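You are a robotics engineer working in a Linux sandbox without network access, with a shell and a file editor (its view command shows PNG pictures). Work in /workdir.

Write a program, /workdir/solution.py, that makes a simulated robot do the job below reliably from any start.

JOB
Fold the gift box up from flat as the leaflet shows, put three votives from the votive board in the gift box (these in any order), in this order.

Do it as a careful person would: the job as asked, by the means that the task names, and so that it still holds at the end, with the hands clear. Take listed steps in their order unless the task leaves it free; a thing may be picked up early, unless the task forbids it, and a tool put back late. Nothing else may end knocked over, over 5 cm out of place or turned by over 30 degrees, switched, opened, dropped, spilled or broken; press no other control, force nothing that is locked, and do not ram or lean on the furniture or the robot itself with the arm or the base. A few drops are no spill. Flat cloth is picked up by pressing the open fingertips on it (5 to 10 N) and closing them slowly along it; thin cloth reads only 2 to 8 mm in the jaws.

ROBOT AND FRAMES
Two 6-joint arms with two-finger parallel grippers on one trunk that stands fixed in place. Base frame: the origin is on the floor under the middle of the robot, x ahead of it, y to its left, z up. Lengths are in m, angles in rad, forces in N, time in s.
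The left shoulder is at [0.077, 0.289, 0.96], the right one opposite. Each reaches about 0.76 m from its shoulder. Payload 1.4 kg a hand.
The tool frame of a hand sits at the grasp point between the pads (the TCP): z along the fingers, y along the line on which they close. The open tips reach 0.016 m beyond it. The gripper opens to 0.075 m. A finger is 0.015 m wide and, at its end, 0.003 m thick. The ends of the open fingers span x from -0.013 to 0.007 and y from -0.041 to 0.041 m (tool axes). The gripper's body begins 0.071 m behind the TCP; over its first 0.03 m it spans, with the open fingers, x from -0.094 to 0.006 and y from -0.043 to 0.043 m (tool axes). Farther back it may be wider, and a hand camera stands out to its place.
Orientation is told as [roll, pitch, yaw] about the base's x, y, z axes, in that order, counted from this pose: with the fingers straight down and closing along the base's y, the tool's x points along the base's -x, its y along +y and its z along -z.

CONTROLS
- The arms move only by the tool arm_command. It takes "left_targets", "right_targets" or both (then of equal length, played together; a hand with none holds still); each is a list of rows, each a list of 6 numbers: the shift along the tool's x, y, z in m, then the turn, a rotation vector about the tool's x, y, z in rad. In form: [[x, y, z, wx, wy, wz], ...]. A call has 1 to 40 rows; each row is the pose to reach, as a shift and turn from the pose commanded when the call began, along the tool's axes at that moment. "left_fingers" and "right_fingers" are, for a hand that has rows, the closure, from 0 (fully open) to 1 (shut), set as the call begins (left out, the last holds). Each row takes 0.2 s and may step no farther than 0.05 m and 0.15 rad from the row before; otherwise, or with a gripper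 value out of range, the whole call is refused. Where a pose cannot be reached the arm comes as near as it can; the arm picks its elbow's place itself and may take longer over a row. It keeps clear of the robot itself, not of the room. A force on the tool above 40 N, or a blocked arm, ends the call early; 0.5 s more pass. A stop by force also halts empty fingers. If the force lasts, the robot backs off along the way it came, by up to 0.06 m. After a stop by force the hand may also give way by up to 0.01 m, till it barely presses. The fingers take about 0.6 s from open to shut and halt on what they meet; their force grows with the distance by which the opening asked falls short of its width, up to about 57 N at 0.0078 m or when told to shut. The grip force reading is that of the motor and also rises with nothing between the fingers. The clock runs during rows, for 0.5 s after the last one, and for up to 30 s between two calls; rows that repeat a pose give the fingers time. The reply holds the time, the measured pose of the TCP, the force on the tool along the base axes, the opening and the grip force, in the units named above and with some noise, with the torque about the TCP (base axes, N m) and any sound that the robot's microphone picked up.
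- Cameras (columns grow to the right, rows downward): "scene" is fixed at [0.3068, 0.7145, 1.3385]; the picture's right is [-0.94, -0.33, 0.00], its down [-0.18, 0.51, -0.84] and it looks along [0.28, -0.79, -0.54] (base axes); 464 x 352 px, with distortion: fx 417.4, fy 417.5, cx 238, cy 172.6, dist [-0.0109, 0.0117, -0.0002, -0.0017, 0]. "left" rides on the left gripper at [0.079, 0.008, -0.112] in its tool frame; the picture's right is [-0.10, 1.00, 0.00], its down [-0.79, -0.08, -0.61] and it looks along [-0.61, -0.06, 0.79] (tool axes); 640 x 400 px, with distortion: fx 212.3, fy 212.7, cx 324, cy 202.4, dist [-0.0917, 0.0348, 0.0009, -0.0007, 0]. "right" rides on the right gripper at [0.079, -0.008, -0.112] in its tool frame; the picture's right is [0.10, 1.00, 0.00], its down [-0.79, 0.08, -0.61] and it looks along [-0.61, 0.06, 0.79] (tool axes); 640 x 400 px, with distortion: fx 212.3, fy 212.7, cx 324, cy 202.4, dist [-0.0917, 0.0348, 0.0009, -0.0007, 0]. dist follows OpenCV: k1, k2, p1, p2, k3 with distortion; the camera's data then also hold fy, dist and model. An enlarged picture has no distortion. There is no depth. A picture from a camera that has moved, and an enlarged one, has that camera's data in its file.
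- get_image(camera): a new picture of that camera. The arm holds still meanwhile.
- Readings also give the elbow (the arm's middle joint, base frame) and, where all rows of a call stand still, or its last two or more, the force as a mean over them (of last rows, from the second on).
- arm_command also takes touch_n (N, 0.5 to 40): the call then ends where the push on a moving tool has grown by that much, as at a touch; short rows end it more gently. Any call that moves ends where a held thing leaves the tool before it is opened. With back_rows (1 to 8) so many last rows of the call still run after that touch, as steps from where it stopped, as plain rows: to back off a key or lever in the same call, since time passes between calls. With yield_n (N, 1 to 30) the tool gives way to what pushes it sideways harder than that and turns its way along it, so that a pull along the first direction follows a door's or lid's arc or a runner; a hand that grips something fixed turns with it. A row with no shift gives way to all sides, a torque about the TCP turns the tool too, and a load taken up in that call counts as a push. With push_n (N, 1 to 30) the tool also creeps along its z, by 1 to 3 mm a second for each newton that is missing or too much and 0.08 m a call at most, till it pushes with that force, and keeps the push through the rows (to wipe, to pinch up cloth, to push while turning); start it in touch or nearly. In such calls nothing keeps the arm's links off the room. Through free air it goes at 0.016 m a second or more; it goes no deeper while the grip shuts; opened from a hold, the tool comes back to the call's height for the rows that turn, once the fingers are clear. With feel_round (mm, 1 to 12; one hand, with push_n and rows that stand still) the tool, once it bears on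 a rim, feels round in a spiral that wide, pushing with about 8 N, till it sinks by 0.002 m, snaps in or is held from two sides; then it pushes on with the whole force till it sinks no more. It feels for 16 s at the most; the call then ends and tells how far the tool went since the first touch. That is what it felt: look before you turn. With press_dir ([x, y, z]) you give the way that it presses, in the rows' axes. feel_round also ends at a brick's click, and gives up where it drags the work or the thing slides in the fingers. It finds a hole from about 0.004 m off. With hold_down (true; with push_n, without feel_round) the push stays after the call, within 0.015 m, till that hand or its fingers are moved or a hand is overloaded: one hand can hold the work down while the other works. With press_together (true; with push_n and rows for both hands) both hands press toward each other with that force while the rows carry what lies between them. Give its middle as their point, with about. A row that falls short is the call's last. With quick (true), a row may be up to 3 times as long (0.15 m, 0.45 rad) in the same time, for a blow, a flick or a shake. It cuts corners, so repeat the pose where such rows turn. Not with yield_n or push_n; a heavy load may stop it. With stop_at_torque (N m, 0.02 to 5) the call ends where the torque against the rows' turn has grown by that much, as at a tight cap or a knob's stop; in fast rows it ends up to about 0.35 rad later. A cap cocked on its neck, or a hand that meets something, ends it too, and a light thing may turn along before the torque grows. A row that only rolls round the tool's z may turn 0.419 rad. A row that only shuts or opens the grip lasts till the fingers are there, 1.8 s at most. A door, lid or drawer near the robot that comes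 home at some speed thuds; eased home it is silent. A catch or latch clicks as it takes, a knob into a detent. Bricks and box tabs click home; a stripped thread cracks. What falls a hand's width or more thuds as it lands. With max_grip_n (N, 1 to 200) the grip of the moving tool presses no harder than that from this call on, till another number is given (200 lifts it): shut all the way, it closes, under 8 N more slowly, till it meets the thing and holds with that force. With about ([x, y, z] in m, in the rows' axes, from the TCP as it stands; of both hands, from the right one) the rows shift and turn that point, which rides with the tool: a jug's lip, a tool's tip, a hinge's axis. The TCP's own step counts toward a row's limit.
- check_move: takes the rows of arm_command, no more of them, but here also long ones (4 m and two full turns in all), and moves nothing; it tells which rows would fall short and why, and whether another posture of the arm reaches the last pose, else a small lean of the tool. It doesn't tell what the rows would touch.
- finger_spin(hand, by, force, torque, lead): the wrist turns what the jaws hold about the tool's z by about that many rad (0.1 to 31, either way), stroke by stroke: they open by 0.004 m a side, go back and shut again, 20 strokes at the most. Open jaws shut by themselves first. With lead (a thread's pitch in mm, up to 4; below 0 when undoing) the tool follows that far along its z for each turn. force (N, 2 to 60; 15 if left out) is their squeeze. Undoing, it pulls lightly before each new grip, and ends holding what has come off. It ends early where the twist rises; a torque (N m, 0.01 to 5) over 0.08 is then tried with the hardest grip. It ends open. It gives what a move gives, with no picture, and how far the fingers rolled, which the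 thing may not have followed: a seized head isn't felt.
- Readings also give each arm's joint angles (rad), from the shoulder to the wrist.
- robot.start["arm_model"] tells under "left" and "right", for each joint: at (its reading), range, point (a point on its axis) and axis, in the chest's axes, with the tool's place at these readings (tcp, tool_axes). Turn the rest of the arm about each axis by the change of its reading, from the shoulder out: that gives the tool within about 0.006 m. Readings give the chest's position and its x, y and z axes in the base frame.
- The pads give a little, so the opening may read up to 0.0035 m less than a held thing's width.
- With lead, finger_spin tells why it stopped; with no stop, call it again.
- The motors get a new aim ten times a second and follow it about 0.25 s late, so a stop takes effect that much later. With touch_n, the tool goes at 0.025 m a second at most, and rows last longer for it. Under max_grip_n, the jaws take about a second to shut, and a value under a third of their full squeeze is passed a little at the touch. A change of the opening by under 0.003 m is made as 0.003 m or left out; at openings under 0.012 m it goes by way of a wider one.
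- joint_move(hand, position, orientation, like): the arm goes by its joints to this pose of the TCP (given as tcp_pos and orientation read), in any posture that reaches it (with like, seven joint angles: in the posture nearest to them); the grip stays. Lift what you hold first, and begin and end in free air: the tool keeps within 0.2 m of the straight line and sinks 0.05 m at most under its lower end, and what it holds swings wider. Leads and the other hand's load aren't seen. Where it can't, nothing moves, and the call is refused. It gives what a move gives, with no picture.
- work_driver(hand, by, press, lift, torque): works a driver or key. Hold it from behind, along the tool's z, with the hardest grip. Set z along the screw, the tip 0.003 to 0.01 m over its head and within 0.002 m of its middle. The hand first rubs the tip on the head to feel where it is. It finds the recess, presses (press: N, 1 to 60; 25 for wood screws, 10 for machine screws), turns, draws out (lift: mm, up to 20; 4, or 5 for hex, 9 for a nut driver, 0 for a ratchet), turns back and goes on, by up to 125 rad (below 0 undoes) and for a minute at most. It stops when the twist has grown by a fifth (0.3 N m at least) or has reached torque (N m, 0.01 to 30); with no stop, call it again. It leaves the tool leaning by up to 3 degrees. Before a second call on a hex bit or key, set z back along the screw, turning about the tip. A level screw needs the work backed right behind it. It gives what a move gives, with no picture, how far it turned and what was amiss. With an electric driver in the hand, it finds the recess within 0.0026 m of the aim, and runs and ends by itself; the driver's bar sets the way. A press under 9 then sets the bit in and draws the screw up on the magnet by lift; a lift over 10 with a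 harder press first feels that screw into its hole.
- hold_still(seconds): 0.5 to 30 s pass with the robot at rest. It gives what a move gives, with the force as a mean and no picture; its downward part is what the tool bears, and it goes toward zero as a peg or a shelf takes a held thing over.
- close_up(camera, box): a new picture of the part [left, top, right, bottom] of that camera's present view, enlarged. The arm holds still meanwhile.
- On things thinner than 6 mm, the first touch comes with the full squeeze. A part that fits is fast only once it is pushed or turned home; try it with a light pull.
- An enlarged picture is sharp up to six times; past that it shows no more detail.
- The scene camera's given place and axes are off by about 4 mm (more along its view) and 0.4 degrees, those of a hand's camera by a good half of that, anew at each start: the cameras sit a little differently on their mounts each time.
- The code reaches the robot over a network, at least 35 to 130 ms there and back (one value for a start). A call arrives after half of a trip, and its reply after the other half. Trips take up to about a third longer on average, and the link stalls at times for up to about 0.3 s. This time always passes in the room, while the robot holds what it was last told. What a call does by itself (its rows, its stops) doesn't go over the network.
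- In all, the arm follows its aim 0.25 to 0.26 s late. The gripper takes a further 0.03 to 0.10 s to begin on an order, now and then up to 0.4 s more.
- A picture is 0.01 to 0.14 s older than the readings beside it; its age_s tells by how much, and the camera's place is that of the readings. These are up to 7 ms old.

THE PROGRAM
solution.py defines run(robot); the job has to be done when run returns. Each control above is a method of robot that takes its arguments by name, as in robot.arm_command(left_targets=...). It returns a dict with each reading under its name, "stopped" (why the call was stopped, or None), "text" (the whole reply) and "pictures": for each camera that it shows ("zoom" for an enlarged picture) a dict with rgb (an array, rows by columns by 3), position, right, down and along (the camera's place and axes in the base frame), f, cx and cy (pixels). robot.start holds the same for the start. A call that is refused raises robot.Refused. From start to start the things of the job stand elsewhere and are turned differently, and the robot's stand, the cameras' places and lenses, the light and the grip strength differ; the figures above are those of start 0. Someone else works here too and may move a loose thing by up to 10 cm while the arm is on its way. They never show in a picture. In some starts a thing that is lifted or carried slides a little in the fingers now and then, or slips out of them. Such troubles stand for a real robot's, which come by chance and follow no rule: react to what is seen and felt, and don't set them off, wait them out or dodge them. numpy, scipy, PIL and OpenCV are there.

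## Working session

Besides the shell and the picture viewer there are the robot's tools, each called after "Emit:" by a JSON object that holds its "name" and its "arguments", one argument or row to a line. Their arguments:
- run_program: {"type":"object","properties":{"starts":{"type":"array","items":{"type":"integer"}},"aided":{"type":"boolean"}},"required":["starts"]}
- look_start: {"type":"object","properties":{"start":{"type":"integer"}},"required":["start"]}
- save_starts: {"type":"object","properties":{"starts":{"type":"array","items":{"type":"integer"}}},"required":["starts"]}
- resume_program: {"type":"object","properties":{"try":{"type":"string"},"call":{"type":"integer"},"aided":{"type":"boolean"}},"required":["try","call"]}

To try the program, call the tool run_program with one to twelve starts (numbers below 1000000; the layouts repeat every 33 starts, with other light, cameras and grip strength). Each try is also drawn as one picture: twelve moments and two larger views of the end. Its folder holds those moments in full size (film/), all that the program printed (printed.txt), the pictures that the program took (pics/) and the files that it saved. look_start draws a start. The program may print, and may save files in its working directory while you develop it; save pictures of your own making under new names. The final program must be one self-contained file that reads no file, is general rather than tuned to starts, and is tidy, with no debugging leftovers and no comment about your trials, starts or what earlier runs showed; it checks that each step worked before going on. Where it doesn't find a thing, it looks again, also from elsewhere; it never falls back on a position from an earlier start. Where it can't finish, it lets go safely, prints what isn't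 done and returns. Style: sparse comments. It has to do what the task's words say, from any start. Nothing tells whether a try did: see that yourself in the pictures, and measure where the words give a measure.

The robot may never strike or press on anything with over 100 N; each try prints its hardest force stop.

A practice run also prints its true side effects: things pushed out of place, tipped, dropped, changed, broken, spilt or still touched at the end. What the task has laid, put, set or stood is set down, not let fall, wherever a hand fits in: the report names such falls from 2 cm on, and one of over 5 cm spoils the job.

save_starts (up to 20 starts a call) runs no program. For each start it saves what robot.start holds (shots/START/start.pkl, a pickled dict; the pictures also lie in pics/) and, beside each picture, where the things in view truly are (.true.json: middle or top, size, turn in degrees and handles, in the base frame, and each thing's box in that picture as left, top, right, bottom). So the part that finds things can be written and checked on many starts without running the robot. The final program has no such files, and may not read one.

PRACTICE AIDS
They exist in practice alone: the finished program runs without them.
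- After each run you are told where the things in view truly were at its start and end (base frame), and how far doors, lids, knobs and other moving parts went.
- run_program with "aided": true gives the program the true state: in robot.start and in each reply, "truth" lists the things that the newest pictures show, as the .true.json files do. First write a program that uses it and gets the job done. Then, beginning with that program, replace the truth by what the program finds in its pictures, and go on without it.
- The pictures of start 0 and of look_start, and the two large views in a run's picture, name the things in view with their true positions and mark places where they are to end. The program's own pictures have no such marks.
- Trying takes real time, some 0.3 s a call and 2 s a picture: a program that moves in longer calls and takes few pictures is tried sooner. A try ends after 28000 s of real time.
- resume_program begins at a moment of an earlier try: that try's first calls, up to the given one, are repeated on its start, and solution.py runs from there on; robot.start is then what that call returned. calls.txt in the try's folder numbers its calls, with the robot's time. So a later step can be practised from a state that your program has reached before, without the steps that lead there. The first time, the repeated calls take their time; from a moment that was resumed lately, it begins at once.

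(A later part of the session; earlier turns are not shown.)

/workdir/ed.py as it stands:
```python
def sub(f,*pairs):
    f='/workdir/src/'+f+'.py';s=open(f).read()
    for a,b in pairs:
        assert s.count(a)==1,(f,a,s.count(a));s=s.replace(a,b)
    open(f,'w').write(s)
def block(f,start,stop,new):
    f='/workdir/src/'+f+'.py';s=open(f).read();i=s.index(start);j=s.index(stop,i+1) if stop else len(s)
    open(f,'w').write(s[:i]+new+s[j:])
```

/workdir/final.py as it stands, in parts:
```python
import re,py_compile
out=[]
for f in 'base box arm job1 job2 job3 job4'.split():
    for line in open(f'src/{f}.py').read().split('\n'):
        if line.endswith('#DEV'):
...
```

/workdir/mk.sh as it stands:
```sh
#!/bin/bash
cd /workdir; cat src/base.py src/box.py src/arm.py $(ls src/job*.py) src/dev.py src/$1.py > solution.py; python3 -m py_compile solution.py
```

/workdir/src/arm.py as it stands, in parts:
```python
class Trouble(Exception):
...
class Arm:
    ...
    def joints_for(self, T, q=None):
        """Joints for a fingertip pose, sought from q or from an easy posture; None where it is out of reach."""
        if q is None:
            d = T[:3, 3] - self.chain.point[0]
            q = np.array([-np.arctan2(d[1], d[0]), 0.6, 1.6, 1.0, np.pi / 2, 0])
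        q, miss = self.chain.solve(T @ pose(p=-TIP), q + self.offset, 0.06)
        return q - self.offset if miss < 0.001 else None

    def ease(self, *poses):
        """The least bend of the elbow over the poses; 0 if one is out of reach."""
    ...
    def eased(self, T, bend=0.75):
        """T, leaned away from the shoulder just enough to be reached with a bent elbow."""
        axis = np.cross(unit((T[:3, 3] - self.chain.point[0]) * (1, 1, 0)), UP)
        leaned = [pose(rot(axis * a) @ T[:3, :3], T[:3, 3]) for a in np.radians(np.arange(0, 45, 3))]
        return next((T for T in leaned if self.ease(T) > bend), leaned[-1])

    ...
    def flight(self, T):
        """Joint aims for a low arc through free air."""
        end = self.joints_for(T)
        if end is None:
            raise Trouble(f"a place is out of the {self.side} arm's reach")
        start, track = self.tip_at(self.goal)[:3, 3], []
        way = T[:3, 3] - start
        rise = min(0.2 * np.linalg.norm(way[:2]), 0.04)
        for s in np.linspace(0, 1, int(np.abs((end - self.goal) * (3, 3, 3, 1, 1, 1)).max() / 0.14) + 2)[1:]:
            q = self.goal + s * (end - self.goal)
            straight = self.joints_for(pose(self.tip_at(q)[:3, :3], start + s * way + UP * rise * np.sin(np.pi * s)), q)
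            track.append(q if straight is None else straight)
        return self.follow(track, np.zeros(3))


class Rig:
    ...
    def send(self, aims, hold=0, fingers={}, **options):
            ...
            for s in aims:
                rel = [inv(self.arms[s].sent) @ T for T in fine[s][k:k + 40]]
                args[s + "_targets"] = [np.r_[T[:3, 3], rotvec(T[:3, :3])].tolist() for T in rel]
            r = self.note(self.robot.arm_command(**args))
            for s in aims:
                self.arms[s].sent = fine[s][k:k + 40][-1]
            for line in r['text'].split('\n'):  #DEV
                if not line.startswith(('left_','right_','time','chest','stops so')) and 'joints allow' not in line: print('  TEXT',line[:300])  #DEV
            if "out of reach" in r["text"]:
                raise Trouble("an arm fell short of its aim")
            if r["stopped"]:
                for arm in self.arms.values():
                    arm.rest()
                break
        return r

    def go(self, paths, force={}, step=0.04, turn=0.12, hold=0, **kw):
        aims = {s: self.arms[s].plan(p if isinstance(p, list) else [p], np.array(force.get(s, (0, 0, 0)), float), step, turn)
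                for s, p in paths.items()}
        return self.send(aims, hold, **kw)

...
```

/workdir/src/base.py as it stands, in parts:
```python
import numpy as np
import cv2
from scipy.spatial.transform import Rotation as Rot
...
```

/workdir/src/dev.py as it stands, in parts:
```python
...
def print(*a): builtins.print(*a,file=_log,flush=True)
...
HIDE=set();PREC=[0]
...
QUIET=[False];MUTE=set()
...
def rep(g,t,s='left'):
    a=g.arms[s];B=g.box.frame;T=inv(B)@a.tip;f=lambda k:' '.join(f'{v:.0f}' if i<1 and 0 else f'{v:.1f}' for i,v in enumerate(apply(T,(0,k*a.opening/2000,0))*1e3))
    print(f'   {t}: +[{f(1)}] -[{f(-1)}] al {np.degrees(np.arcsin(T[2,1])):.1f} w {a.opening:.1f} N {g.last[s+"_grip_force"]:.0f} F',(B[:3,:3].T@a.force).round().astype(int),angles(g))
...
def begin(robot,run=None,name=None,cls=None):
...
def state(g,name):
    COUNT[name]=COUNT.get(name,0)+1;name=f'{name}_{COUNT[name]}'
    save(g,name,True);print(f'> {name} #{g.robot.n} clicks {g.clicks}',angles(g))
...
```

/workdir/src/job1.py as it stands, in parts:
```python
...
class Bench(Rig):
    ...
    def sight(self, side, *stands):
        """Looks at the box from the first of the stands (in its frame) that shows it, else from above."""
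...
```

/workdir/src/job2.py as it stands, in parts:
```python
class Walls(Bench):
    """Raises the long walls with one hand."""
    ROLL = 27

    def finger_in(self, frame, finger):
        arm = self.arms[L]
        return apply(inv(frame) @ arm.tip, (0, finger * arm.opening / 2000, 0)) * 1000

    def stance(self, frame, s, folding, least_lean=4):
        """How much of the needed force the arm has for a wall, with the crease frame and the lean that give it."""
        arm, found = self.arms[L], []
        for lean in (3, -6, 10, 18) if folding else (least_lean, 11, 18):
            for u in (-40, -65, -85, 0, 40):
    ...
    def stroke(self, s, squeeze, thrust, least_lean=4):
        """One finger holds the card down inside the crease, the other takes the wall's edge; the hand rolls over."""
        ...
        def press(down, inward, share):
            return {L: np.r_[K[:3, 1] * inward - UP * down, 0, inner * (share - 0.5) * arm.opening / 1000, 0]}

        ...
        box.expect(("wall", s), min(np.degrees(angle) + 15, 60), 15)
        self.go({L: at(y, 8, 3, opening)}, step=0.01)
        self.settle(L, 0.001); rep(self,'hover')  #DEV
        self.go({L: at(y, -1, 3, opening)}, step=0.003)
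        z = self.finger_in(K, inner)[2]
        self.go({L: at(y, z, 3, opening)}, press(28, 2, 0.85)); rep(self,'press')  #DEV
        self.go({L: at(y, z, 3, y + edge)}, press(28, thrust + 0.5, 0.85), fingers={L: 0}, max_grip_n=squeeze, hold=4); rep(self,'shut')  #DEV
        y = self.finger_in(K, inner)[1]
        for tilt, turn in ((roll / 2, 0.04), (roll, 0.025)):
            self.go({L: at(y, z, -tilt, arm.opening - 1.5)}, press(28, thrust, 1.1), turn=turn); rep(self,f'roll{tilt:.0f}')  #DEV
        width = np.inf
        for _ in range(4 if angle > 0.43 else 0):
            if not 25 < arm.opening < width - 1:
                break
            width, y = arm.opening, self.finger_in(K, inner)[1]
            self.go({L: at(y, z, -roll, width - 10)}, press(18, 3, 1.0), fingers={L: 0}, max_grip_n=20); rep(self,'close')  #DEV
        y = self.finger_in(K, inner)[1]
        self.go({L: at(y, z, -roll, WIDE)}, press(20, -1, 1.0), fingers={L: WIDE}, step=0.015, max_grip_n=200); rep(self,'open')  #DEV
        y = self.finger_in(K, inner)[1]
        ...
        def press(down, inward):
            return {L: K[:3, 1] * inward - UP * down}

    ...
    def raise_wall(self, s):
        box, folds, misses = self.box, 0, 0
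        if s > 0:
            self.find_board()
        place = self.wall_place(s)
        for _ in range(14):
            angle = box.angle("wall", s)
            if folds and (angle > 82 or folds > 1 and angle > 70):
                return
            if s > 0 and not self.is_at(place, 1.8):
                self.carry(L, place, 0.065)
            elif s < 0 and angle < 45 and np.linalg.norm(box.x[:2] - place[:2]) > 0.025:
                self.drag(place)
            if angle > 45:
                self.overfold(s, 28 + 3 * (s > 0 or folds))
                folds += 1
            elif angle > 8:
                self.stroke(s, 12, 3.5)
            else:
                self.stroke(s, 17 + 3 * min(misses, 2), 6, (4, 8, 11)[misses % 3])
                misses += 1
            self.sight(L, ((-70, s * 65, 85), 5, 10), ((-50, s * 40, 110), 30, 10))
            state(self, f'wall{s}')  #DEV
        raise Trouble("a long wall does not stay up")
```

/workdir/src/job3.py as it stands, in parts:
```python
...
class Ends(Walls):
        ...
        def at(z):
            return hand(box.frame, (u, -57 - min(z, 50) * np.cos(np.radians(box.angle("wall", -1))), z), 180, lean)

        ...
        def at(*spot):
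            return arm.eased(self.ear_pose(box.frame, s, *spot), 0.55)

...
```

```bash
cd /workdir && show(){ awk '/^carry/{f=1} f' runs/$1/log.txt | grep "press:\|shut:\|roll14\|roll27" | head -$2 | sed -E 's/ [lr][bf]e=-?[0-9]+//g; s/ box 0\./ b /; s/ 0\./ /' | cut -c4-140; echo; }; show 090_start34 20; show 090_start35 16; show 090_start37 4;  show 090_start104 4
```

```text
press: +[-40.2 112.0 -3.4] -[-40.9 38.5 -0.9] al -2.0 w 73.6 N 0 F [ 3 -2 24] fw=81 b 383 142 -48
shut: +[-40.6 106.2 -4.7] -[-41.7 35.9 -1.6] al -2.5 w 70.4 N 14 F [ 1  6 25] fw=81 b 383 143 -48
roll14: +[-41.5 85.9 9.3] -[-41.7 35.2 -1.5] al 12.0 w 51.8 N 0 F [ 1  5 25] fw=81 b 383 143 -48
roll27: +[-42.3 33.8 -1.8] -[-42.3 33.8 -1.8] al 21.1 w 0 N 39 F [ 3  2 22] fw=81 b 383 0.143 -48
press: +[-42.1 110.4 -0.8] -[-43.0 35.9 2.1] al -2.2 w 74.6 N 0 F [ 0 -4 23] fw=81 b 382 142 -48
shut: +[-43.0 105.0 -1.9] -[-44.1 35.5 8] al -2.3 w 69.6 N 19 F [ 2  7 26] fw=81 b 382 0.142 -48
roll14: +[-44.9 69.9 7.0] -[-45.1 35.5 6] al 10.5 w 35.0 N 0 F [ 2  4 23] fw=81 b 383 0.142 -48
roll27: +[-45.2 33.6 -0.7] -[-45.2 33.6 -0.7] al 22.0 w 0 N 18 F [ 2  5 21] fw=81 b 383 0.142 -48
press: +[-40.2 113.7 -0.0] -[-40.9 39.1 2.3] al -1.8 w 74.6 N 0 F [ 1 -3 23] fw=81 b 379 138 -47
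shut: +[-41.8 106.2 -1.3] -[-43.0 36.9 1.4] al -2.3 w 69.4 N 25 F [ 1  7 24] fw=81 b 380 140 -47
roll14: +[-43.3 80.1 9.1] -[-43.6 41.2 7] al 12.3 w 39.8 N 0 F [ 2  4 22] bw=4 fw=81 b 378 0.137 -47
roll27: +[-43.1 40.0 0] -[-43.1 40.0 0.0] al 22.5 w 0.0 N 30 F [ 2  8 19] bw=4 fw=81 b 378 0.137 -47
press: +[-40.4 114.1 -0.6] -[-41.4 39.6 1.6] al -1.7 w 74.6 N 0 F [ 0 -1 22] bw=4 fw=80 b 372 133 -46
shut: +[-42.1 107.0 -2.0] -[-43.1 37.5 6] al -2.1 w 69.6 N 20 F [ 1  7 25] bw=4 fw=80 b 373 0.134 -46
roll14: +[-43.2 96.5 13.6] -[-42.6 44.4 1.0] al 13.5 w 53.6 N 1 F [ 1  6 15] bw=17 fw=80 b 368 128 -45
roll27: +[-42.8 45.0 1] -[-42.8 45.0 0.1] al 22.4 w 0.0 N 22 F [ 1  6 19] bw=4 fw=80 b 366 0.126 -45
press: +[-39.9 113.4 -0.6] -[-41.2 38.8 1.7] al -1.8 w 74.7 N 0 F [ 1 -1 20] bw=4 fw=80 b 364 123 -45
shut: +[-42.2 107.2 -1.7] -[-43.4 36.3 1.0] al -2.2 w 71.0 N 20 F [ 2  7 25] bw=6 fw=80 b 364 124 -45
roll14: +[-39.0 102.1 17.1] -[-38.4 52.7 3.8] al 15.1 w 51.2 N 0 F [0 0 0] bw=5 fw=80 b 358 117 -44
roll27: +[-44.0 78.5 21.4] -[-45.0 34.2 4] al 25.4 w 49.0 N 0 F [ 2  9 23] bw=5 fw=80 b 352 0.111 -44

press: +[-38.4 113.0 -1.1] -[-39.1 39.2 1.8] al -2.3 w 73.9 N 0 F [-1 -2 22] fw=81 b 363 185 -49
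shut: +[-39.4 106.6 -2.3] -[-40.3 38.3 5] al -2.4 w 68.4 N 15 F [ 0  6 26] fw=81 b 364 0.186 -49
roll14: +[-40.4 84.7 10.0] -[-40.6 37.3 2] al 11.7 w 48.4 N 0 F [ 0  5 25] fw=81 b 364 0.186 -49
roll27: +[-40.4 36.0 -0.6] -[-40.4 36.0 -0.6] al 21.2 w 0 N 41 F [ 2  4 23] fw=81 b 365 0.187 -49
press: +[-41.7 113.2 1.1] -[-43.0 38.7 3.2] al -1.6 w 74.6 N 0 F [ 1 -3 21] fw=81 b 363 185 -49
shut: +[-42.7 106.9 -0.3] -[-44.2 35.8 2.1] al -1.9 w 71.1 N 16 F [ 2  7 24] fw=81 b 364 186 -49
roll14: +[-44.3 84.2 12.2] -[-44.8 34.5 1.8] al 11.9 w 50.8 N 0 F [ 1  4 24] fw=81 b 364 186 -49
roll27: +[-44.3 33.6 7] -[-44.3 33.6 0.7] al 20.8 w 0.0 N 12 F [ 3  3 21] fw=81 b 364 0.186 -49
press: +[-65.8 113.3 1.6] -[-66.7 38.8 4.2] al -2.0 w 74.6 N 0 F [ 2 -3 22] fw=81 b 363 185 -49
shut: +[-67.5 105.0 3] -[-68.5 38.6 2.9] al -2.3 w 66.4 N 21 F [ 2  8 24] fw=81 b 364 0.186 -49
roll14: +[-67.3 97.5 16.2] -[-68.0 37.4 2.1] al 13.2 w 61.8 N 13 F [ 1  7 21] bw=18 fw=81 b 362 184 -49
roll27: +[-67.8 39.8 8] -[-67.8 39.8 0.8] al 20.8 w 0.0 N 41 F [ 3  7 16] bw=4 fw=81 b 361 0.184 -49
press: +[-40.2 114.3 1] -[-41.0 39.7 2.2] al -1.6 w 74.6 N 0 F [ 0 -2 23] bw=4 fw=81 b 359 0.181 -48
shut: +[-41.7 107.4 -1.1] -[-42.5 38.2 1.6] al -2.2 w 69.3 N 21 F [ 2  8 26] bw=4 fw=81 b 360 183 -48
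roll14: +[-42.8 102.9 16.6] -[-42.9 36.8 1.6] al 12.8 w 67.8 N 20 F [ 1  8 24] bw=22 fw=81 b 360 183 -48
roll27: +[-42.0 69.9 14.0] -[-42.1 40.7 1.1] al 23.7 w 31.9 N 0 F [ 2  6 21] bw=8 fw=80 b 355 177 -48

press: +[-38.8 113.1 -0.4] -[-39.5 39.1 2.5] al -2.2 w 74.0 N 0 F [ 1 -1 23] fw=89 b 365 128 -50
shut: +[-39.9 106.2 -1.5] -[-40.9 37.0 1.8] al -2.7 w 69.3 N 14 F [ 1  6 25] fw=89 b 366 129 -51
roll14: +[-40.5 102.2 16.4] -[-41.5 36.1 1.1] al 13.1 w 67.9 N 12 F [ 1  8 24] bw=22 fw=89 b 366 129 -51
roll27: +[-41.2 94.4 28.3] -[-42.1 38.3 8] al 26.1 w 62.5 N 10 F [ 2  8 21] bw=38 fw=89 b 366 0.129 -51

press: +[-40.1 114.7 -3.9] -[-40.4 40.4 -0.7] al -2.4 w 74.4 N 0 F [ 1  0 23] bw=87 b 451 261 143
shut: +[-40.2 105.4 -5.2] -[-40.7 36.6 -1.8] al -2.8 w 68.8 N 16 F [ 2  7 24] bw=87 b 452 262 143
roll14: +[-41.4 100.2 12.0] -[-42.3 34.5 -2.7] al 12.6 w 67.3 N 15 F [ 1  7 23] bw=87 fw=22 b 452 262 143
roll27: +[-41.7 92.6 23.0] -[-42.1 37.7 -3.3] al 25.5 w 60.8 N 10 F [ 1  8 20] bw=87 fw=37 b 452 262 143
```

```bash
cd /workdir && cat > /tmp/e.py <<'EOF'
import sys; sys.path.insert(0,'/workdir')
from ed import *
sub('job2',
("""        for tilt, turn in ((roll / 2, 0.04), (roll, 0.025)):
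            self.go({L: at(y, z, -tilt, arm.opening - 1.5)}, press(28, thrust, 1.1), turn=turn); rep(self,f'roll{tilt:.0f}')  #DEV
""","""        for tilt, turn, share in self.RAMP:
            self.go({L: at(y, z, -tilt, arm.opening - 1.5)}, press(28, thrust, share), turn=turn); rep(self,f'roll{tilt:.0f}')  #DEV
"""),
("    ROLL = 27\n","    ROLL = 27\n    RAMP = ((13.5, 0.04, 1.1), (27, 0.025, 1.1))\n"))
sub('arm',
("""        end = self.joints_for(T)
        if end is None:
""","""        T = T if self.ease(T) > 0.3 else self.eased(T, 0.45)
        end = self.joints_for(T)
        if end is None:
"""),
("""            if "out of reach" in r["text"]:
                raise Trouble("an arm fell short of its aim")
""","""            for metres, radians in re.findall(r"short by ([\\d.]+) m and ([\\d.]+) rad", r["text"]):
                for s in aims:
                    self.arms[s].seated = False
                if float(metres) > 0.015 or float(radians) > 0.12:
                    raise Trouble("an arm fell short of its aim")
"""))
sub('base',("import numpy as np\n","import re\n\nimport numpy as np\n"))
EOF
python3 /tmp/e.py; grep -n "^> wall1_[12] " runs/090_start34/log.txt runs/090_start35/log.txt | cut -c1-100; cat > src/e1.py <<'EOF'
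def run(robot):
    g=begin(robot,'090_start34','wall1_1');self=g;box=g.box;QUIET[0]=True;HIDE.update(('lbe','rbe','lfe','rfe'));PREC[0]=1
    try:
        g.RAMP=((-2,.02,.92),(-1,.02,1.0),(0,.02,1.05),(2,.02,1.1),(5,.02,1.1),(9,.02,1.1),(13.5,.02,1.1),(20,.02,1.1),(27,.02,1.1))
        g.stroke(1,17,6);g.sight(L, ((-70, 65, 85), 5, 10));state(g,'a')
    except Exception:
        import traceback;print(traceback.format_exc()[-900:])
EOF
./mk.sh e1
```

```text
runs/090_start34/log.txt:71:> wall1_1 #124 clicks 0 fw=81 lfe=-8 rfe=-8 box 0.383 0.143 -48
runs/090_start34/log.txt:81:> wall1_2 #142 clicks 0 fw=81 lfe=-8 rfe=-8 box 0.379 0.138 -47
runs/090_start35/log.txt:84:> wall1_1 #143 clicks 0 fw=81 lfe=-8 rfe=-8 box 0.363 0.185 -49
runs/090_start35/log.txt:94:> wall1_2 #161 clicks 0 fw=81 lfe=-8 rfe=-8 box 0.363 0.185 -49
```

Emit:
{"name": "resume_program", "arguments": {
  "try": "090_start34",
  "call": 124,
  "aided": true
}}

```text
start 34: the program ran to its end; ended at 216 s after 25 calls; force stops 0; side effects: none; picture: runs/091_start34/film.png
truly, at the start (base frame, m): gift box middle [0.448, 0.143, 0.741], turned -74.0 degrees; votive middle [0.434, -0.206, 0.769], turned -84.0 degrees; gift box inside top [0.452, 0.144, 0.743], turned -74.0 degrees; votive middle [0.521, -0.197, 0.769], turned -84.0 degrees; votive middle [0.607, -0.187, 0.769], turned -84.0 degrees; gift box front wall middle [0.368, 0.12, 0.741], turned to -0.0 degrees (shut 90.0, open 0.0); gift box right front ear middle [0.404, 0.0, 0.741], turned to -0.0 degrees (shut 90.0, open 0.0); gift box left front ear middle [0.335, 0.24, 0.741], turned to -0.0 degrees (shut 90.0, open 0.0); gift box right outer wall middle [0.484, 0.018, 0.741], turned to 0.0 degrees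 (shut 90.0, open 0.0); gift box right wall top middle [0.492, -0.011, 0.741], turned to -0.0 degrees (shut 90.0, open 0.0); gift box left outer wall middle [0.412, 0.268, 0.741], turned to 0.0 degrees (shut 90.0, open 0.0); gift box right inner wall middle [0.5, -0.039, 0.741], turned to -0.0 degrees (shut 90.0, open 0.0); gift box back wall middle [0.528, 0.166, 0.741], turned to -0.0 degrees (shut 90.0, open 0.0); gift box left wall top middle [0.404, 0.296, 0.741], turned to -0.0 degrees (shut 90.0, open 0.0); gift box right back ear middle [0.561, 0.046, 0.741], turned to -0.0 degrees (shut 90.0, open 0.0); gift box left inner wall middle [0.396, 0.325, 0.741], turned to -0.0 degrees (shut 90.0, open 0.0)
truly, at the end (base frame, m): gift box middle [0.38, 0.139, 0.741], turned -47.0 degrees; votive middle [0.434, -0.206, 0.769], turned -84.0 degrees; gift box inside top [0.383, 0.142, 0.743], turned -47.0 degrees; votive middle [0.521, -0.197, 0.769], turned -84.0 degrees; votive middle [0.607, -0.187, 0.769], turned -84.0 degrees; gift box left back ear middle [0.356, 0.286, 0.742], turned to 0.1 degrees (shut 90.0, open 0.0); gift box back wall middle [0.441, 0.195, 0.742], turned to 0.7 degrees (shut 90.0, open 0.0); gift box left outer wall middle [0.292, 0.234, 0.742], turned to 0.2 degrees (shut 90.0, open 0.0); gift box left wall top middle [0.272, 0.256, 0.742], turned to -0.0 degrees (shut 90.0, open 0.0); gift box left front ear middle [0.249, 0.187, 0.766], turned to -8.0 degrees (shut 90.0, open 0.0); gift box front wall middle [0.336, 0.098, 0.768], turned to 80.7 degrees (shut 90.0, open 0.0); gift box left inner wall middle [0.252, 0.278, 0.742], turned to 0.0 degrees (shut 90.0, open 0.0); gift box right back ear middle [0.525, 0.103, 0.742],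 turned to 0.1 degrees (shut 90.0, open 0.0); gift box right outer wall middle [0.469, 0.043, 0.742], turned to 0.3 degrees (shut 90.0, open 0.0); gift box right front ear middle [0.418, 0.004, 0.766], turned to -8.0 degrees (shut 90.0, open 0.0); gift box right wall top middle [0.489, 0.022, 0.742], turned to 0.0 degrees (shut 90.0, open 0.0)
truly, parts that move: gift box front wall turns from 90 (shut) to 0 (open) degrees: -0 at the start, -0 to 147.4 on the way, 80.7 at the end; gift box right front ear turns from 90 (shut) to 0 (open) degrees: -0 at the start, -22.4 to -0 on the way, -8 at the end; gift box left front ear turns from 90 (shut) to 0 (open) degrees: -0 at the start, -22.4 to -0 on the way, -8 at the end; gift box right outer wall turns from 90 (shut) to 0 (open) degrees: 0 at the start, 0 to 0.3 on the way, 0.3 at the end; gift box right wall top turns from 90 (shut) to 0 (open) degrees: -0 at the start, -0 to -0 on the way, 0 at the end; gift box left outer wall turns from 90 (shut) to 0 (open) degrees: 0 at the start, 0 to 0.2 on the way, 0.2 at the end; gift box right inner wall turns from 90 (shut) to 0 (open) degrees: -0 at the start, -0 to -0 on the way, 0 at the end; gift box back wall turns from 90 (shut) to 0 (open) degrees: -0 at the start, -0 to 16 on the way, 0.7 at the end
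```

```bash
cd /workdir && cut -c4-150 runs/091_start34/log.txt
```

```text
hover: +[-41.5 112.6 3.4] -[-41.5 37.7 7.6] al -3.2 w 75.0 N 0 F [-1  0 -1] fw=80.9 box 0.383 0.143 -48
press: +[-39.3 113.3 -1.0] -[-40.2 38.8 1.4] al -1.9 w 74.6 N 0 F [ 0 -2 22] fw=80.9 box 0.383 0.143 -48
shut: +[-39.9 106.9 -2.5] -[-41.1 35.6 0.5] al -2.4 w 71.4 N 14 F [ 0  7 26] fw=80.9 box 0.384 0.144 -48
roll-2: +[-39.9 106.9 -1.5] -[-41.1 35.8 0.5] al -1.6 w 71.2 N 14 F [ 1  8 26] bw=1.1 fw=80.9 box 0.384 0.144 -48
roll-1: +[-40.0 107.2 0.1] -[-41.2 36.0 0.6] al -0.3 w 71.2 N 14 F [ 1  8 27] bw=2.9 fw=80.9 box 0.384 0.144 -48
roll0: +[-40.1 107.2 1.2] -[-41.2 36.2 0.5] al 0.6 w 71.0 N 14 F [ 2  7 25] bw=4.0 fw=80.9 box 0.384 0.144 -48
roll2: +[-40.2 107.0 3.6] -[-41.4 36.1 0.6] al 2.4 w 71.0 N 14 F [ 1  7 25] bw=6.7 fw=80.9 box 0.384 0.144 -48
roll5: +[-40.5 106.1 7.2] -[-41.5 35.7 0.6] al 5.3 w 70.7 N 15 F [ 1  7 25] bw=10.8 fw=80.9 box 0.384 0.144 -48
roll9: +[-40.5 104.6 11.6] -[-41.6 35.3 0.5] al 9.1 w 70.2 N 14 F [ 1  7 25] bw=16.0 fw=80.9 box 0.384 0.144 -48
roll14: +[-41.5 77.5 8.4] -[-41.6 35.7 0.1] al 11.2 w 42.6 N 0 F [ 1  3 24] fw=80.9 box 0.384 0.144 -48
roll20: +[-41.9 34.7 -0.3] -[-41.9 34.7 -0.3] al 15.6 w 0.0 N 16 F [ 1  4 23] fw=80.9 box 0.384 0.144 -48
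roll27: +[-44.0 32.0 -3.9] -[-44.0 32.0 -3.9] al 25.5 w 0.0 N 16 F [ 1  7 28] fw=80.9 box 0.384 0.144 -48
open: +[-39.5 97.9 34.3] -[-38.4 31.5 1.9] al 26.0 w 73.9 N 0 F [ 0  1 17] fw=80.7 box 0.381 0.139 -47
off: +[-35.9 107.2 83.2] -[-35.2 32.4 77.0] al 4.7 w 75.0 N 0 F [-2 -1  0] fw=80.7 box 0.380 0.139 -47
_1 #149 clicks 0 fw=80.7 box 0.380 0.139 -47
```

```bash
cd /workdir && grep -n "^> wall1_[34] " runs/090_start34/log.txt | cut -c1-100; cat > src/e1.py <<'EOF'
def run(robot):
    g=begin(robot,'090_start34','wall1_3');self=g;box=g.box;QUIET[0]=True;HIDE.update(('lbe','rbe','lfe','rfe'));PREC[0]=1
    try:
        g.RAMP=((5,.04,1.1),(9,.04,1.1),(13.5,.04,1.1),(18,.025,1.1),(22,.025,1.1),(27,.025,1.1))
        g.stroke(1,14,4);g.sight(L, ((-70, 65, 85), 5, 10));state(g,'a')
    except Exception:
        import traceback;print(traceback.format_exc()[-900:])
EOF
./mk.sh e1
```

```text
91:> wall1_3 #158 clicks 0 bw=4 fw=80 lfe=-8 rfe=-8 box 0.372 0.133 -46
101:> wall1_4 #176 clicks 0 bw=4 fw=80 lfe=-8 rfe=-8 box 0.364 0.123 -45
```

Emit:
{"name": "resume_program", "arguments": {
  "try": "090_start34",
  "call": 158,
  "aided": true
}}

```text
start 34: the program ran to its end; ended at 255 s after 21 calls; force stops 0; side effects: none; picture: runs/092_start34/film.png
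truly, at the start (base frame, m): gift box middle [0.448, 0.143, 0.741], turned -74.0 degrees; votive middle [0.434, -0.206, 0.769], turned -84.0 degrees; gift box inside top [0.452, 0.144, 0.743], turned -74.0 degrees; votive middle [0.521, -0.197, 0.769], turned -84.0 degrees; votive middle [0.607, -0.187, 0.769], turned -84.0 degrees; gift box front wall middle [0.368, 0.12, 0.741], turned to -0.0 degrees (shut 90.0, open 0.0); gift box right front ear middle [0.404, 0.0, 0.741], turned to -0.0 degrees (shut 90.0, open 0.0); gift box left front ear middle [0.335, 0.24, 0.741], turned to -0.0 degrees (shut 90.0, open 0.0); gift box right outer wall middle [0.484, 0.018, 0.741], turned to 0.0 degrees (shut 90.0, open 0.0); gift box right wall top middle [0.492, -0.011, 0.741], turned to -0.0 degrees (shut 90.0, open 0.0); gift box left outer wall middle [0.412, 0.268, 0.741], turned to 0.0 degrees (shut 90.0, open 0.0); gift box right inner wall middle [0.5, -0.039, 0.741], turned to -0.0 degrees (shut 90.0, open 0.0); gift box back wall middle [0.528, 0.166, 0.741], turned to -0.0 degrees (shut 90.0, open 0.0); gift box left wall top middle [0.404, 0.296, 0.741], turned to -0.0 degrees (shut 90.0, open 0.0); gift box right back ear middle [0.561, 0.046, 0.741], turned to -0.0 degrees (shut 90.0, open 0.0); gift box left inner wall middle [0.396, 0.325, 0.741], turned to -0.0 degrees (shut 90.0, open 0.0)
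truly, at the end (base frame, m): gift box middle [0.373, 0.134, 0.741], turned -46.0 degrees; votive middle [0.434, -0.206, 0.769], turned -84.0 degrees; gift box inside top [0.376, 0.137, 0.743], turned -46.0 degrees; votive middle [0.521, -0.197, 0.769], turned -84.0 degrees; votive middle [0.607, -0.187, 0.769], turned -84.0 degrees; gift box left back ear middle [0.344, 0.28, 0.748], turned to 0.1 degrees (shut 90.0, open 0.0); gift box back wall middle [0.432, 0.192, 0.749], turned to 15.4 degrees (shut 90.0, open 0.0); gift box left outer wall middle [0.282, 0.227, 0.742], turned to 0.1 degrees (shut 90.0, open 0.0); gift box left wall top middle [0.261, 0.249, 0.742], turned to 0.0 degrees (shut 90.0, open 0.0); gift box left front ear middle [0.24, 0.179, 0.766], turned to -8.0 degrees (shut 90.0, open 0.0); gift box front wall middle [0.329, 0.092, 0.768], turned to 80.5 degrees (shut 90.0, open 0.0); gift box left inner wall middle [0.241, 0.27, 0.742], turned to 0.0 degrees (shut 90.0, open 0.0); gift box right back ear middle [0.518, 0.101, 0.748], turned to 0.1 degrees (shut 90.0, open 0.0); gift box right outer wall middle [0.463, 0.041, 0.742], turned to 0.2 degrees (shut 90.0, open 0.0); gift box right front ear middle [0.414, 0.0, 0.766], turned to -8.0 degrees (shut 90.0, open 0.0); gift box right wall top middle [0.484, 0.02, 0.742], turned to 0.0 degrees (shut 90.0, open 0.0)
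truly, parts that move: gift box front wall turns from 90 (shut) to 0 (open) degrees: -0 at the start, -0 to 80.9 on the way, 80.5 at the end; gift box right front ear turns from 90 (shut) to 0 (open) degrees: -0 at the start, -8 to -0 on the way, -8 at the end; gift box left front ear turns from 90 (shut) to 0 (open) degrees: -0 at the start, -8 to -0 on the way, -8 at the end; gift box right outer wall turns from 90 (shut) to 0 (open) degrees: 0 at the start, 0 to 0.2 on the way, 0.2 at the end; gift box right wall top turns from 90 (shut) to 0 (open) degrees: -0 at the start, -0 to -0 on the way, 0 at the end; gift box left outer wall turns from 90 (shut) to 0 (open) degrees: 0 at the start, 0 to 0.1 on the way, 0.1 at the end; gift box right inner wall turns from 90 (shut) to 0 (open) degrees: -0 at the start, -0 to -0 on the way, -0 at the end; gift box back wall turns from 90 (shut) to 0 (open) degrees: -0 at the start, -0 to 40 on the way, 15.4 at the end
```

```bash
cd /workdir && cut -c4-150 runs/092_start34/log.txt
```

```text
hover: +[-39.3 113.8 4.2] -[-39.5 38.9 7.8] al -2.8 w 75.0 N 0 F [ 0 -1 -1] bw=3.6 fw=80.5 box 0.372 0.133 -46
press: +[-41.1 113.8 -0.8] -[-41.8 39.2 1.4] al -1.7 w 74.6 N 0 F [ 2  0 23] bw=3.6 fw=80.5 box 0.372 0.133 -46
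shut: +[-42.3 107.7 -2.2] -[-43.2 37.0 0.4] al -2.1 w 70.7 N 14 F [ 2  4 24] bw=3.7 fw=80.5 box 0.373 0.134 -46
roll5: +[-42.8 106.7 6.5] -[-43.3 36.7 0.5] al 4.9 w 70.2 N 12 F [ 1  5 25] bw=12.0 fw=80.5 box 0.373 0.134 -46
roll9: +[-43.0 105.5 10.8] -[-43.4 36.4 0.4] al 8.6 w 69.9 N 10 F [ 1  5 25] bw=16.2 fw=80.5 box 0.373 0.134 -46
roll14: +[-43.0 103.5 16.1] -[-43.4 35.9 0.5] al 12.9 w 69.3 N 14 F [ 1  6 25] bw=22.3 fw=80.5 box 0.373 0.134 -46
roll18: +[-43.1 101.3 20.5] -[-43.5 35.8 0.4] al 17.0 w 68.6 N 10 F [ 2  6 26] bw=27.9 fw=80.5 box 0.373 0.134 -46
roll22: +[-42.9 98.5 25.2] -[-43.3 35.5 0.6] al 21.4 w 67.7 N 13 F [ 1  6 24] bw=33.8 fw=80.5 box 0.373 0.134 -46
roll27: +[-42.8 94.9 29.6] -[-43.1 35.9 0.4] al 26.3 w 65.8 N 10 F [ 2  6 24] bw=40.0 fw=80.5 box 0.373 0.134 -46
open: +[-41.3 105.4 36.5] -[-40.8 40.1 2.0] al 27.8 w 73.9 N 0 F [ 0  0 13] bw=15.4 fw=80.5 box 0.373 0.134 -46
off: +[-37.7 116.3 82.6] -[-37.1 42.0 76.4] al 4.7 w 74.6 N 0 F [-2 -1  0] bw=15.4 fw=80.5 box 0.373 0.134 -46
_1 #179 clicks 0 bw=15.4 fw=80.5 box 0.373 0.134 -46
```

```bash
cd /workdir && cat > /tmp/e.py <<'EOF'
import sys; sys.path.insert(0,'/workdir')
from ed import *
sub('job2',
("""        for tilt, turn, share in self.RAMP:
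            self.go({L: at(y, z, -tilt, arm.opening - 1.5)}, press(28, thrust, share), turn=turn); rep""",
"""        for tilt, turn in ((roll / 2, 0.04), (roll, 0.025)):
            self.go({L: at(y, z, -tilt, arm.opening - 1.5)}, press(28, thrust, 1.1), turn=turn); rep"""),
("    RAMP = ((13.5, 0.04, 1.1), (27, 0.025, 1.1))\n",""),
("""        box, folds, misses = self.box, 0, 0
""","""        box, folds, firm, was_firm = self.box, 0, 0, False
"""),
("for _ in range(14):","for _ in range(18):"),
("""            elif angle > 8:
                self.stroke(s, 12, 3.5)
            else:
                self.stroke(s, 17 + 3 * min(misses, 2), 6, (4, 8, 11)[misses % 3])
                misses += 1
""","""            elif angle > (2.5 if was_firm else 8):
                self.stroke(s, 12, 3.5)
                was_firm = False
            else:
                # An edge that lies flat on the table takes a firmer pinch.
                self.stroke(s, 17 + 3 * min(firm, 2), 6, (4, 8, 11)[firm % 3])
                firm, was_firm = firm + 1, True
"""))
EOF
python3 /tmp/e.py
awk '/^> held_1/{f=1} f' runs/090_start43/log.txt | head -19 | sed -E 's/ r[bf]e=-?[0-9]+//g; s/ al .* F / F /' | cut -c1-150; echo;  awk '/^> held_1/{f=1} f' runs/086_start42/log.txt | head -40 | grep "ears\|ear149\|ear90\|ear45\|behind" | sed -E 's/ al .* F / F /' | cut -c1-150
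```

```text
> held_1 #264 clicks 0 bw=83 fw=89 lbe=-18 lfe=-25 box 0.427 0.088 -66
   behind: +[-124.4 -99.7 12.7] -[-124.4 -99.7 12.7] F [1 1 0] bw=83 fw=89 lfe=-25 box 0.427 0.088 -66
   ear0: +[-139.8 -54.5 16.6] -[-139.8 -54.5 16.6] F [ 2  0 -2] bw=83 fw=89 lbe=-18 lfe=19 box 0.427 0.088 -66
   ear45: +[-125.5 -21.5 18.1] -[-125.5 -21.5 18.1] F [-2 -2  2] bw=83 fw=89 lbe=-18 lfe=66 box 0.427 0.088 -66
   ear90: +[-90.9 -6.8 22.8] -[-90.9 -6.8 22.8] F [-1 -3  1] bw=83 fw=89 lbe=-18 lfe=61 box 0.427 0.088 -66
   ear125: +[-69.6 -27.5 20.8] -[-69.6 -27.5 20.8] F [-2 -2  1] bw=83 fw=89 lbe=-18 lfe=49 box 0.427 0.088 -66
   ear149: +[-63.1 -46.9 19.7] -[-63.1 -46.9 19.7] F [-1 -1  1] bw=83 fw=89 lbe=-18 lfe=49 box 0.427 0.089 -66
   behind: +[-121.2 97.7 15.1] -[-121.2 97.7 15.1] F [-1  0  2] bw=83 fw=89 lbe=-18 lfe=48 box 0.427 0.089 -66
   ear0: +[-143.8 49.2 11.0] -[-143.8 49.2 11.0] F [ 1  3 -2] bw=85 fw=89 lbe=13 lfe=48 box 0.427 0.089 -66
   ear45: +[-129.8 25.0 12.3] -[-129.8 25.0 12.3] F [ 0  3 -1] bw=85 fw=89 lbe=50 lfe=48 box 0.427 0.089 -66
   ear90: +[-97.7 17.7 16.1] -[-97.7 17.7 16.1] F [ 0  2 -1] bw=85 fw=89 lbe=104 lfe=48 box 0.427 0.089 -66
   ear125: +[-68.1 31.9 21.9] -[-68.1 31.9 21.9] F [ 0  1 -1] bw=79 fw=89 lbe=149 lfe=48 box 0.427 0.089 -66
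   ear149: +[-53.0 47.8 26.7] -[-53.0 47.8 26.7] F [-2 -3  2] bw=71 fw=89 lbe=172 lfe=48 box 0.427 0.089 -66
   squared: +[-77.4 57.5 36.7] -[-77.4 57.5 36.7] F [1 4 0] bw=89 fw=90 lbe=90 lfe=48 box 0.427 0.089 -66 t1
  look#286 l 50 s0.02 0.418 0.092 0.745 -65.1 w-=89~3 e--=88~3 e-+=-25 w+=93~3 e+-=88~3 e++=-19 | T bw=88 fw=89 lbe=90 lfe=48 box 0.427 0.089 -66
  ears -1 [   0. -101.  -52.  -28. -225. -305.]
  ears 1 [    0.     0.   -96.  -727. -1280. -1527.]
> ears_1 #286 clicks 0 bw=88 fw=89 lbe=90 lfe=48 box 0.427 0.089 -66
   lifted: +[49.8 -60.1 47.7] -[49.8 -57.9 47.7] F [ 0  1 -1] bw=87 fw=78 lbe=90 lfe=48 row=1 box 0.423 0.090 -65 t12

   behind: +[-121.3 -102.7 12.6] -[-121.3 -102.7 12.6] F [0 0 1] bw=88 fw=90 lfe=-9 rbe=-27 rfe=-9 box 0.467 0.169 -78
   ear45: +[-129.2 -19.6 19.4] -[-129.2 -19.6 19.4] F [-1 -3  1] bw=88 fw=90 lbe=-27 lfe=68 rbe=-27 rfe=-9 box 0.467 0.169 -78
   ear90: +[-94.6 -12.4 19.7] -[-94.6 -12.4 19.7] F [-1 -1  0] bw=88 fw=90 lbe=-27 lfe=105 rbe=-27 rfe=-9 box 0.467 0.169 -78
   ear149: +[-60.3 -47.7 18.7] -[-60.3 -47.7 18.7] F [-1 -2  0] bw=88 fw=90 lbe=-27 lfe=162 rbe=-27 rfe=-9 box 0.467 0.169 -78
   behind: +[-119.3 99.5 19.5] -[-119.3 99.5 19.5] F [-1 -5  0] bw=88 fw=90 lbe=-27 rbe=-27 rfe=-9 box 0.467 0.169 -78
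   ear45: +[-127.6 23.1 9.5] -[-127.6 23.1 9.5] F [0 4 0] bw=88 fw=90 lbe=58 lfe=83 rbe=-27 rfe=-9 box 0.467 0.169 -78
   ear90: +[-95.6 13.3 12.8] -[-95.6 13.3 12.8] F [-1  4 -2] bw=85 fw=90 lbe=110 lfe=83 rfe=-9 box 0.467 0.169 -78
   ear149: +[-59.7 45.8 21.6] -[-59.7 45.8 21.6] F [0 1 0] bw=78 fw=90 lbe=172 lfe=83 rfe=-9 box 0.467 0.169 -78
  ears -1 [  0.  65. 148. 184.  60.  37.]
  ears 1 [    0.     0.  -119.  -779. -1345. -1582.]
   behind: +[-122.3 -103.9 11.8] -[-122.3 -103.9 11.8] F [0 1 1] bw=88 fw=90 lfe=83 rbe=-27 rfe=-9 box 0.467 0.169 -78
   ear45: +[-124.8 -16.1 22.7] -[-124.8 -16.1 22.7] F [ 1 -2  1] bw=88 fw=90 lbe=90 lfe=83 rbe=-27 rfe=-9 box 0.467 0.169 -78
   ear90: +[-93.4 -12.9 20.5] -[-93.4 -12.9 20.5] F [-1 -1  1] bw=88 fw=90 lbe=90 lfe=112 rbe=-27 rfe=-9 box 0.467 0.169 -78
   ear149: +[-62.0 -47.7 18.9] -[-62.0 -47.7 18.9] F [ 0 -1  1] bw=88 fw=90 lbe=90 lfe=172 rbe=-27 rfe=-9 box 0.467 0.169 -78
  ears -1 [  0.  45. 118. 163.  52.  32.]
  ears 1 [    0.    -1.  -140.  -841. -1415. -1685.]
   behind: +[-121.3 -101.6 11.6] -[-121.3 -101.6 11.6] F [-1  1  1] bw=89 fw=90 lfe=90 rbe=-27 rfe=-9 box 0.467 0.170 -78
   ear45: +[-124.8 -15.3 22.1] -[-124.8 -15.3 22.1] F [ 0 -2  0] bw=89 fw=90 lbe=90 lfe=90 rbe=-27 rfe=-9 box 0.467 0.170 -78
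   ear90: +[-92.9 -12.9 20.9] -[-92.9 -12.9 20.9] F [-1 -2  0] bw=89 fw=90 lbe=90 lfe=112 rbe=-27 rfe=-9 box 0.467 0.170 -78
   ear149: +[-60.7 -47.3 18.2] -[-60.7 -47.3 18.2] F [-2 -1  0] bw=89 fw=90 lbe=90 lfe=172 rbe=-27 rfe=-9 box 0.467 0.170 -78
  ears -1 [  0.  44. 115. 156.  52.  30.]
  ears 1 [    0.    -3.  -151.  -859. -1442. -1672.]
```

```bash
cd /workdir && python3 - <<'EOF'
import glob,re
import numpy as np
R={-1:[],1:[]}
for f in sorted(glob.glob('runs/0[789]*/log.txt')):
    last=''
    for l in open(f):
        if 'look#' in l: last=l
        m=re.match(r'\s+ears (-?1) \[(.*)\]',l)
        if m:
            v=np.array(m[2].split(),float);R[int(m[1])].append((int(v[1:].max()),f[5:-8]))
for s in R: print(s,len(R[s]),[r for r in sorted(R[s])[-9:]])
EOF
ls runs/086_start42/pics | awk -F_ '$1>305 && $1<312'
```

```text
-1 53 [(4, '089_start66'), (18, '090_start43'), (22, '086_start42'), (39, '089_start94'), (70, '086_start42'), (156, '086_start42'), (163, '086_start42'), (184, '086_start42'), (1223, '080_start9')]
1 53 [(0, '086_start61'), (0, '089_start71'), (0, '089_start94'), (0, '090_start43'), (0, '090_start44'), (0, '090_start46'), (1, '086_start42'), (630, '078_start9'), (1238, '080_start9')]
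307_left.json
307_left.png
309_left.json
309_left.png
```

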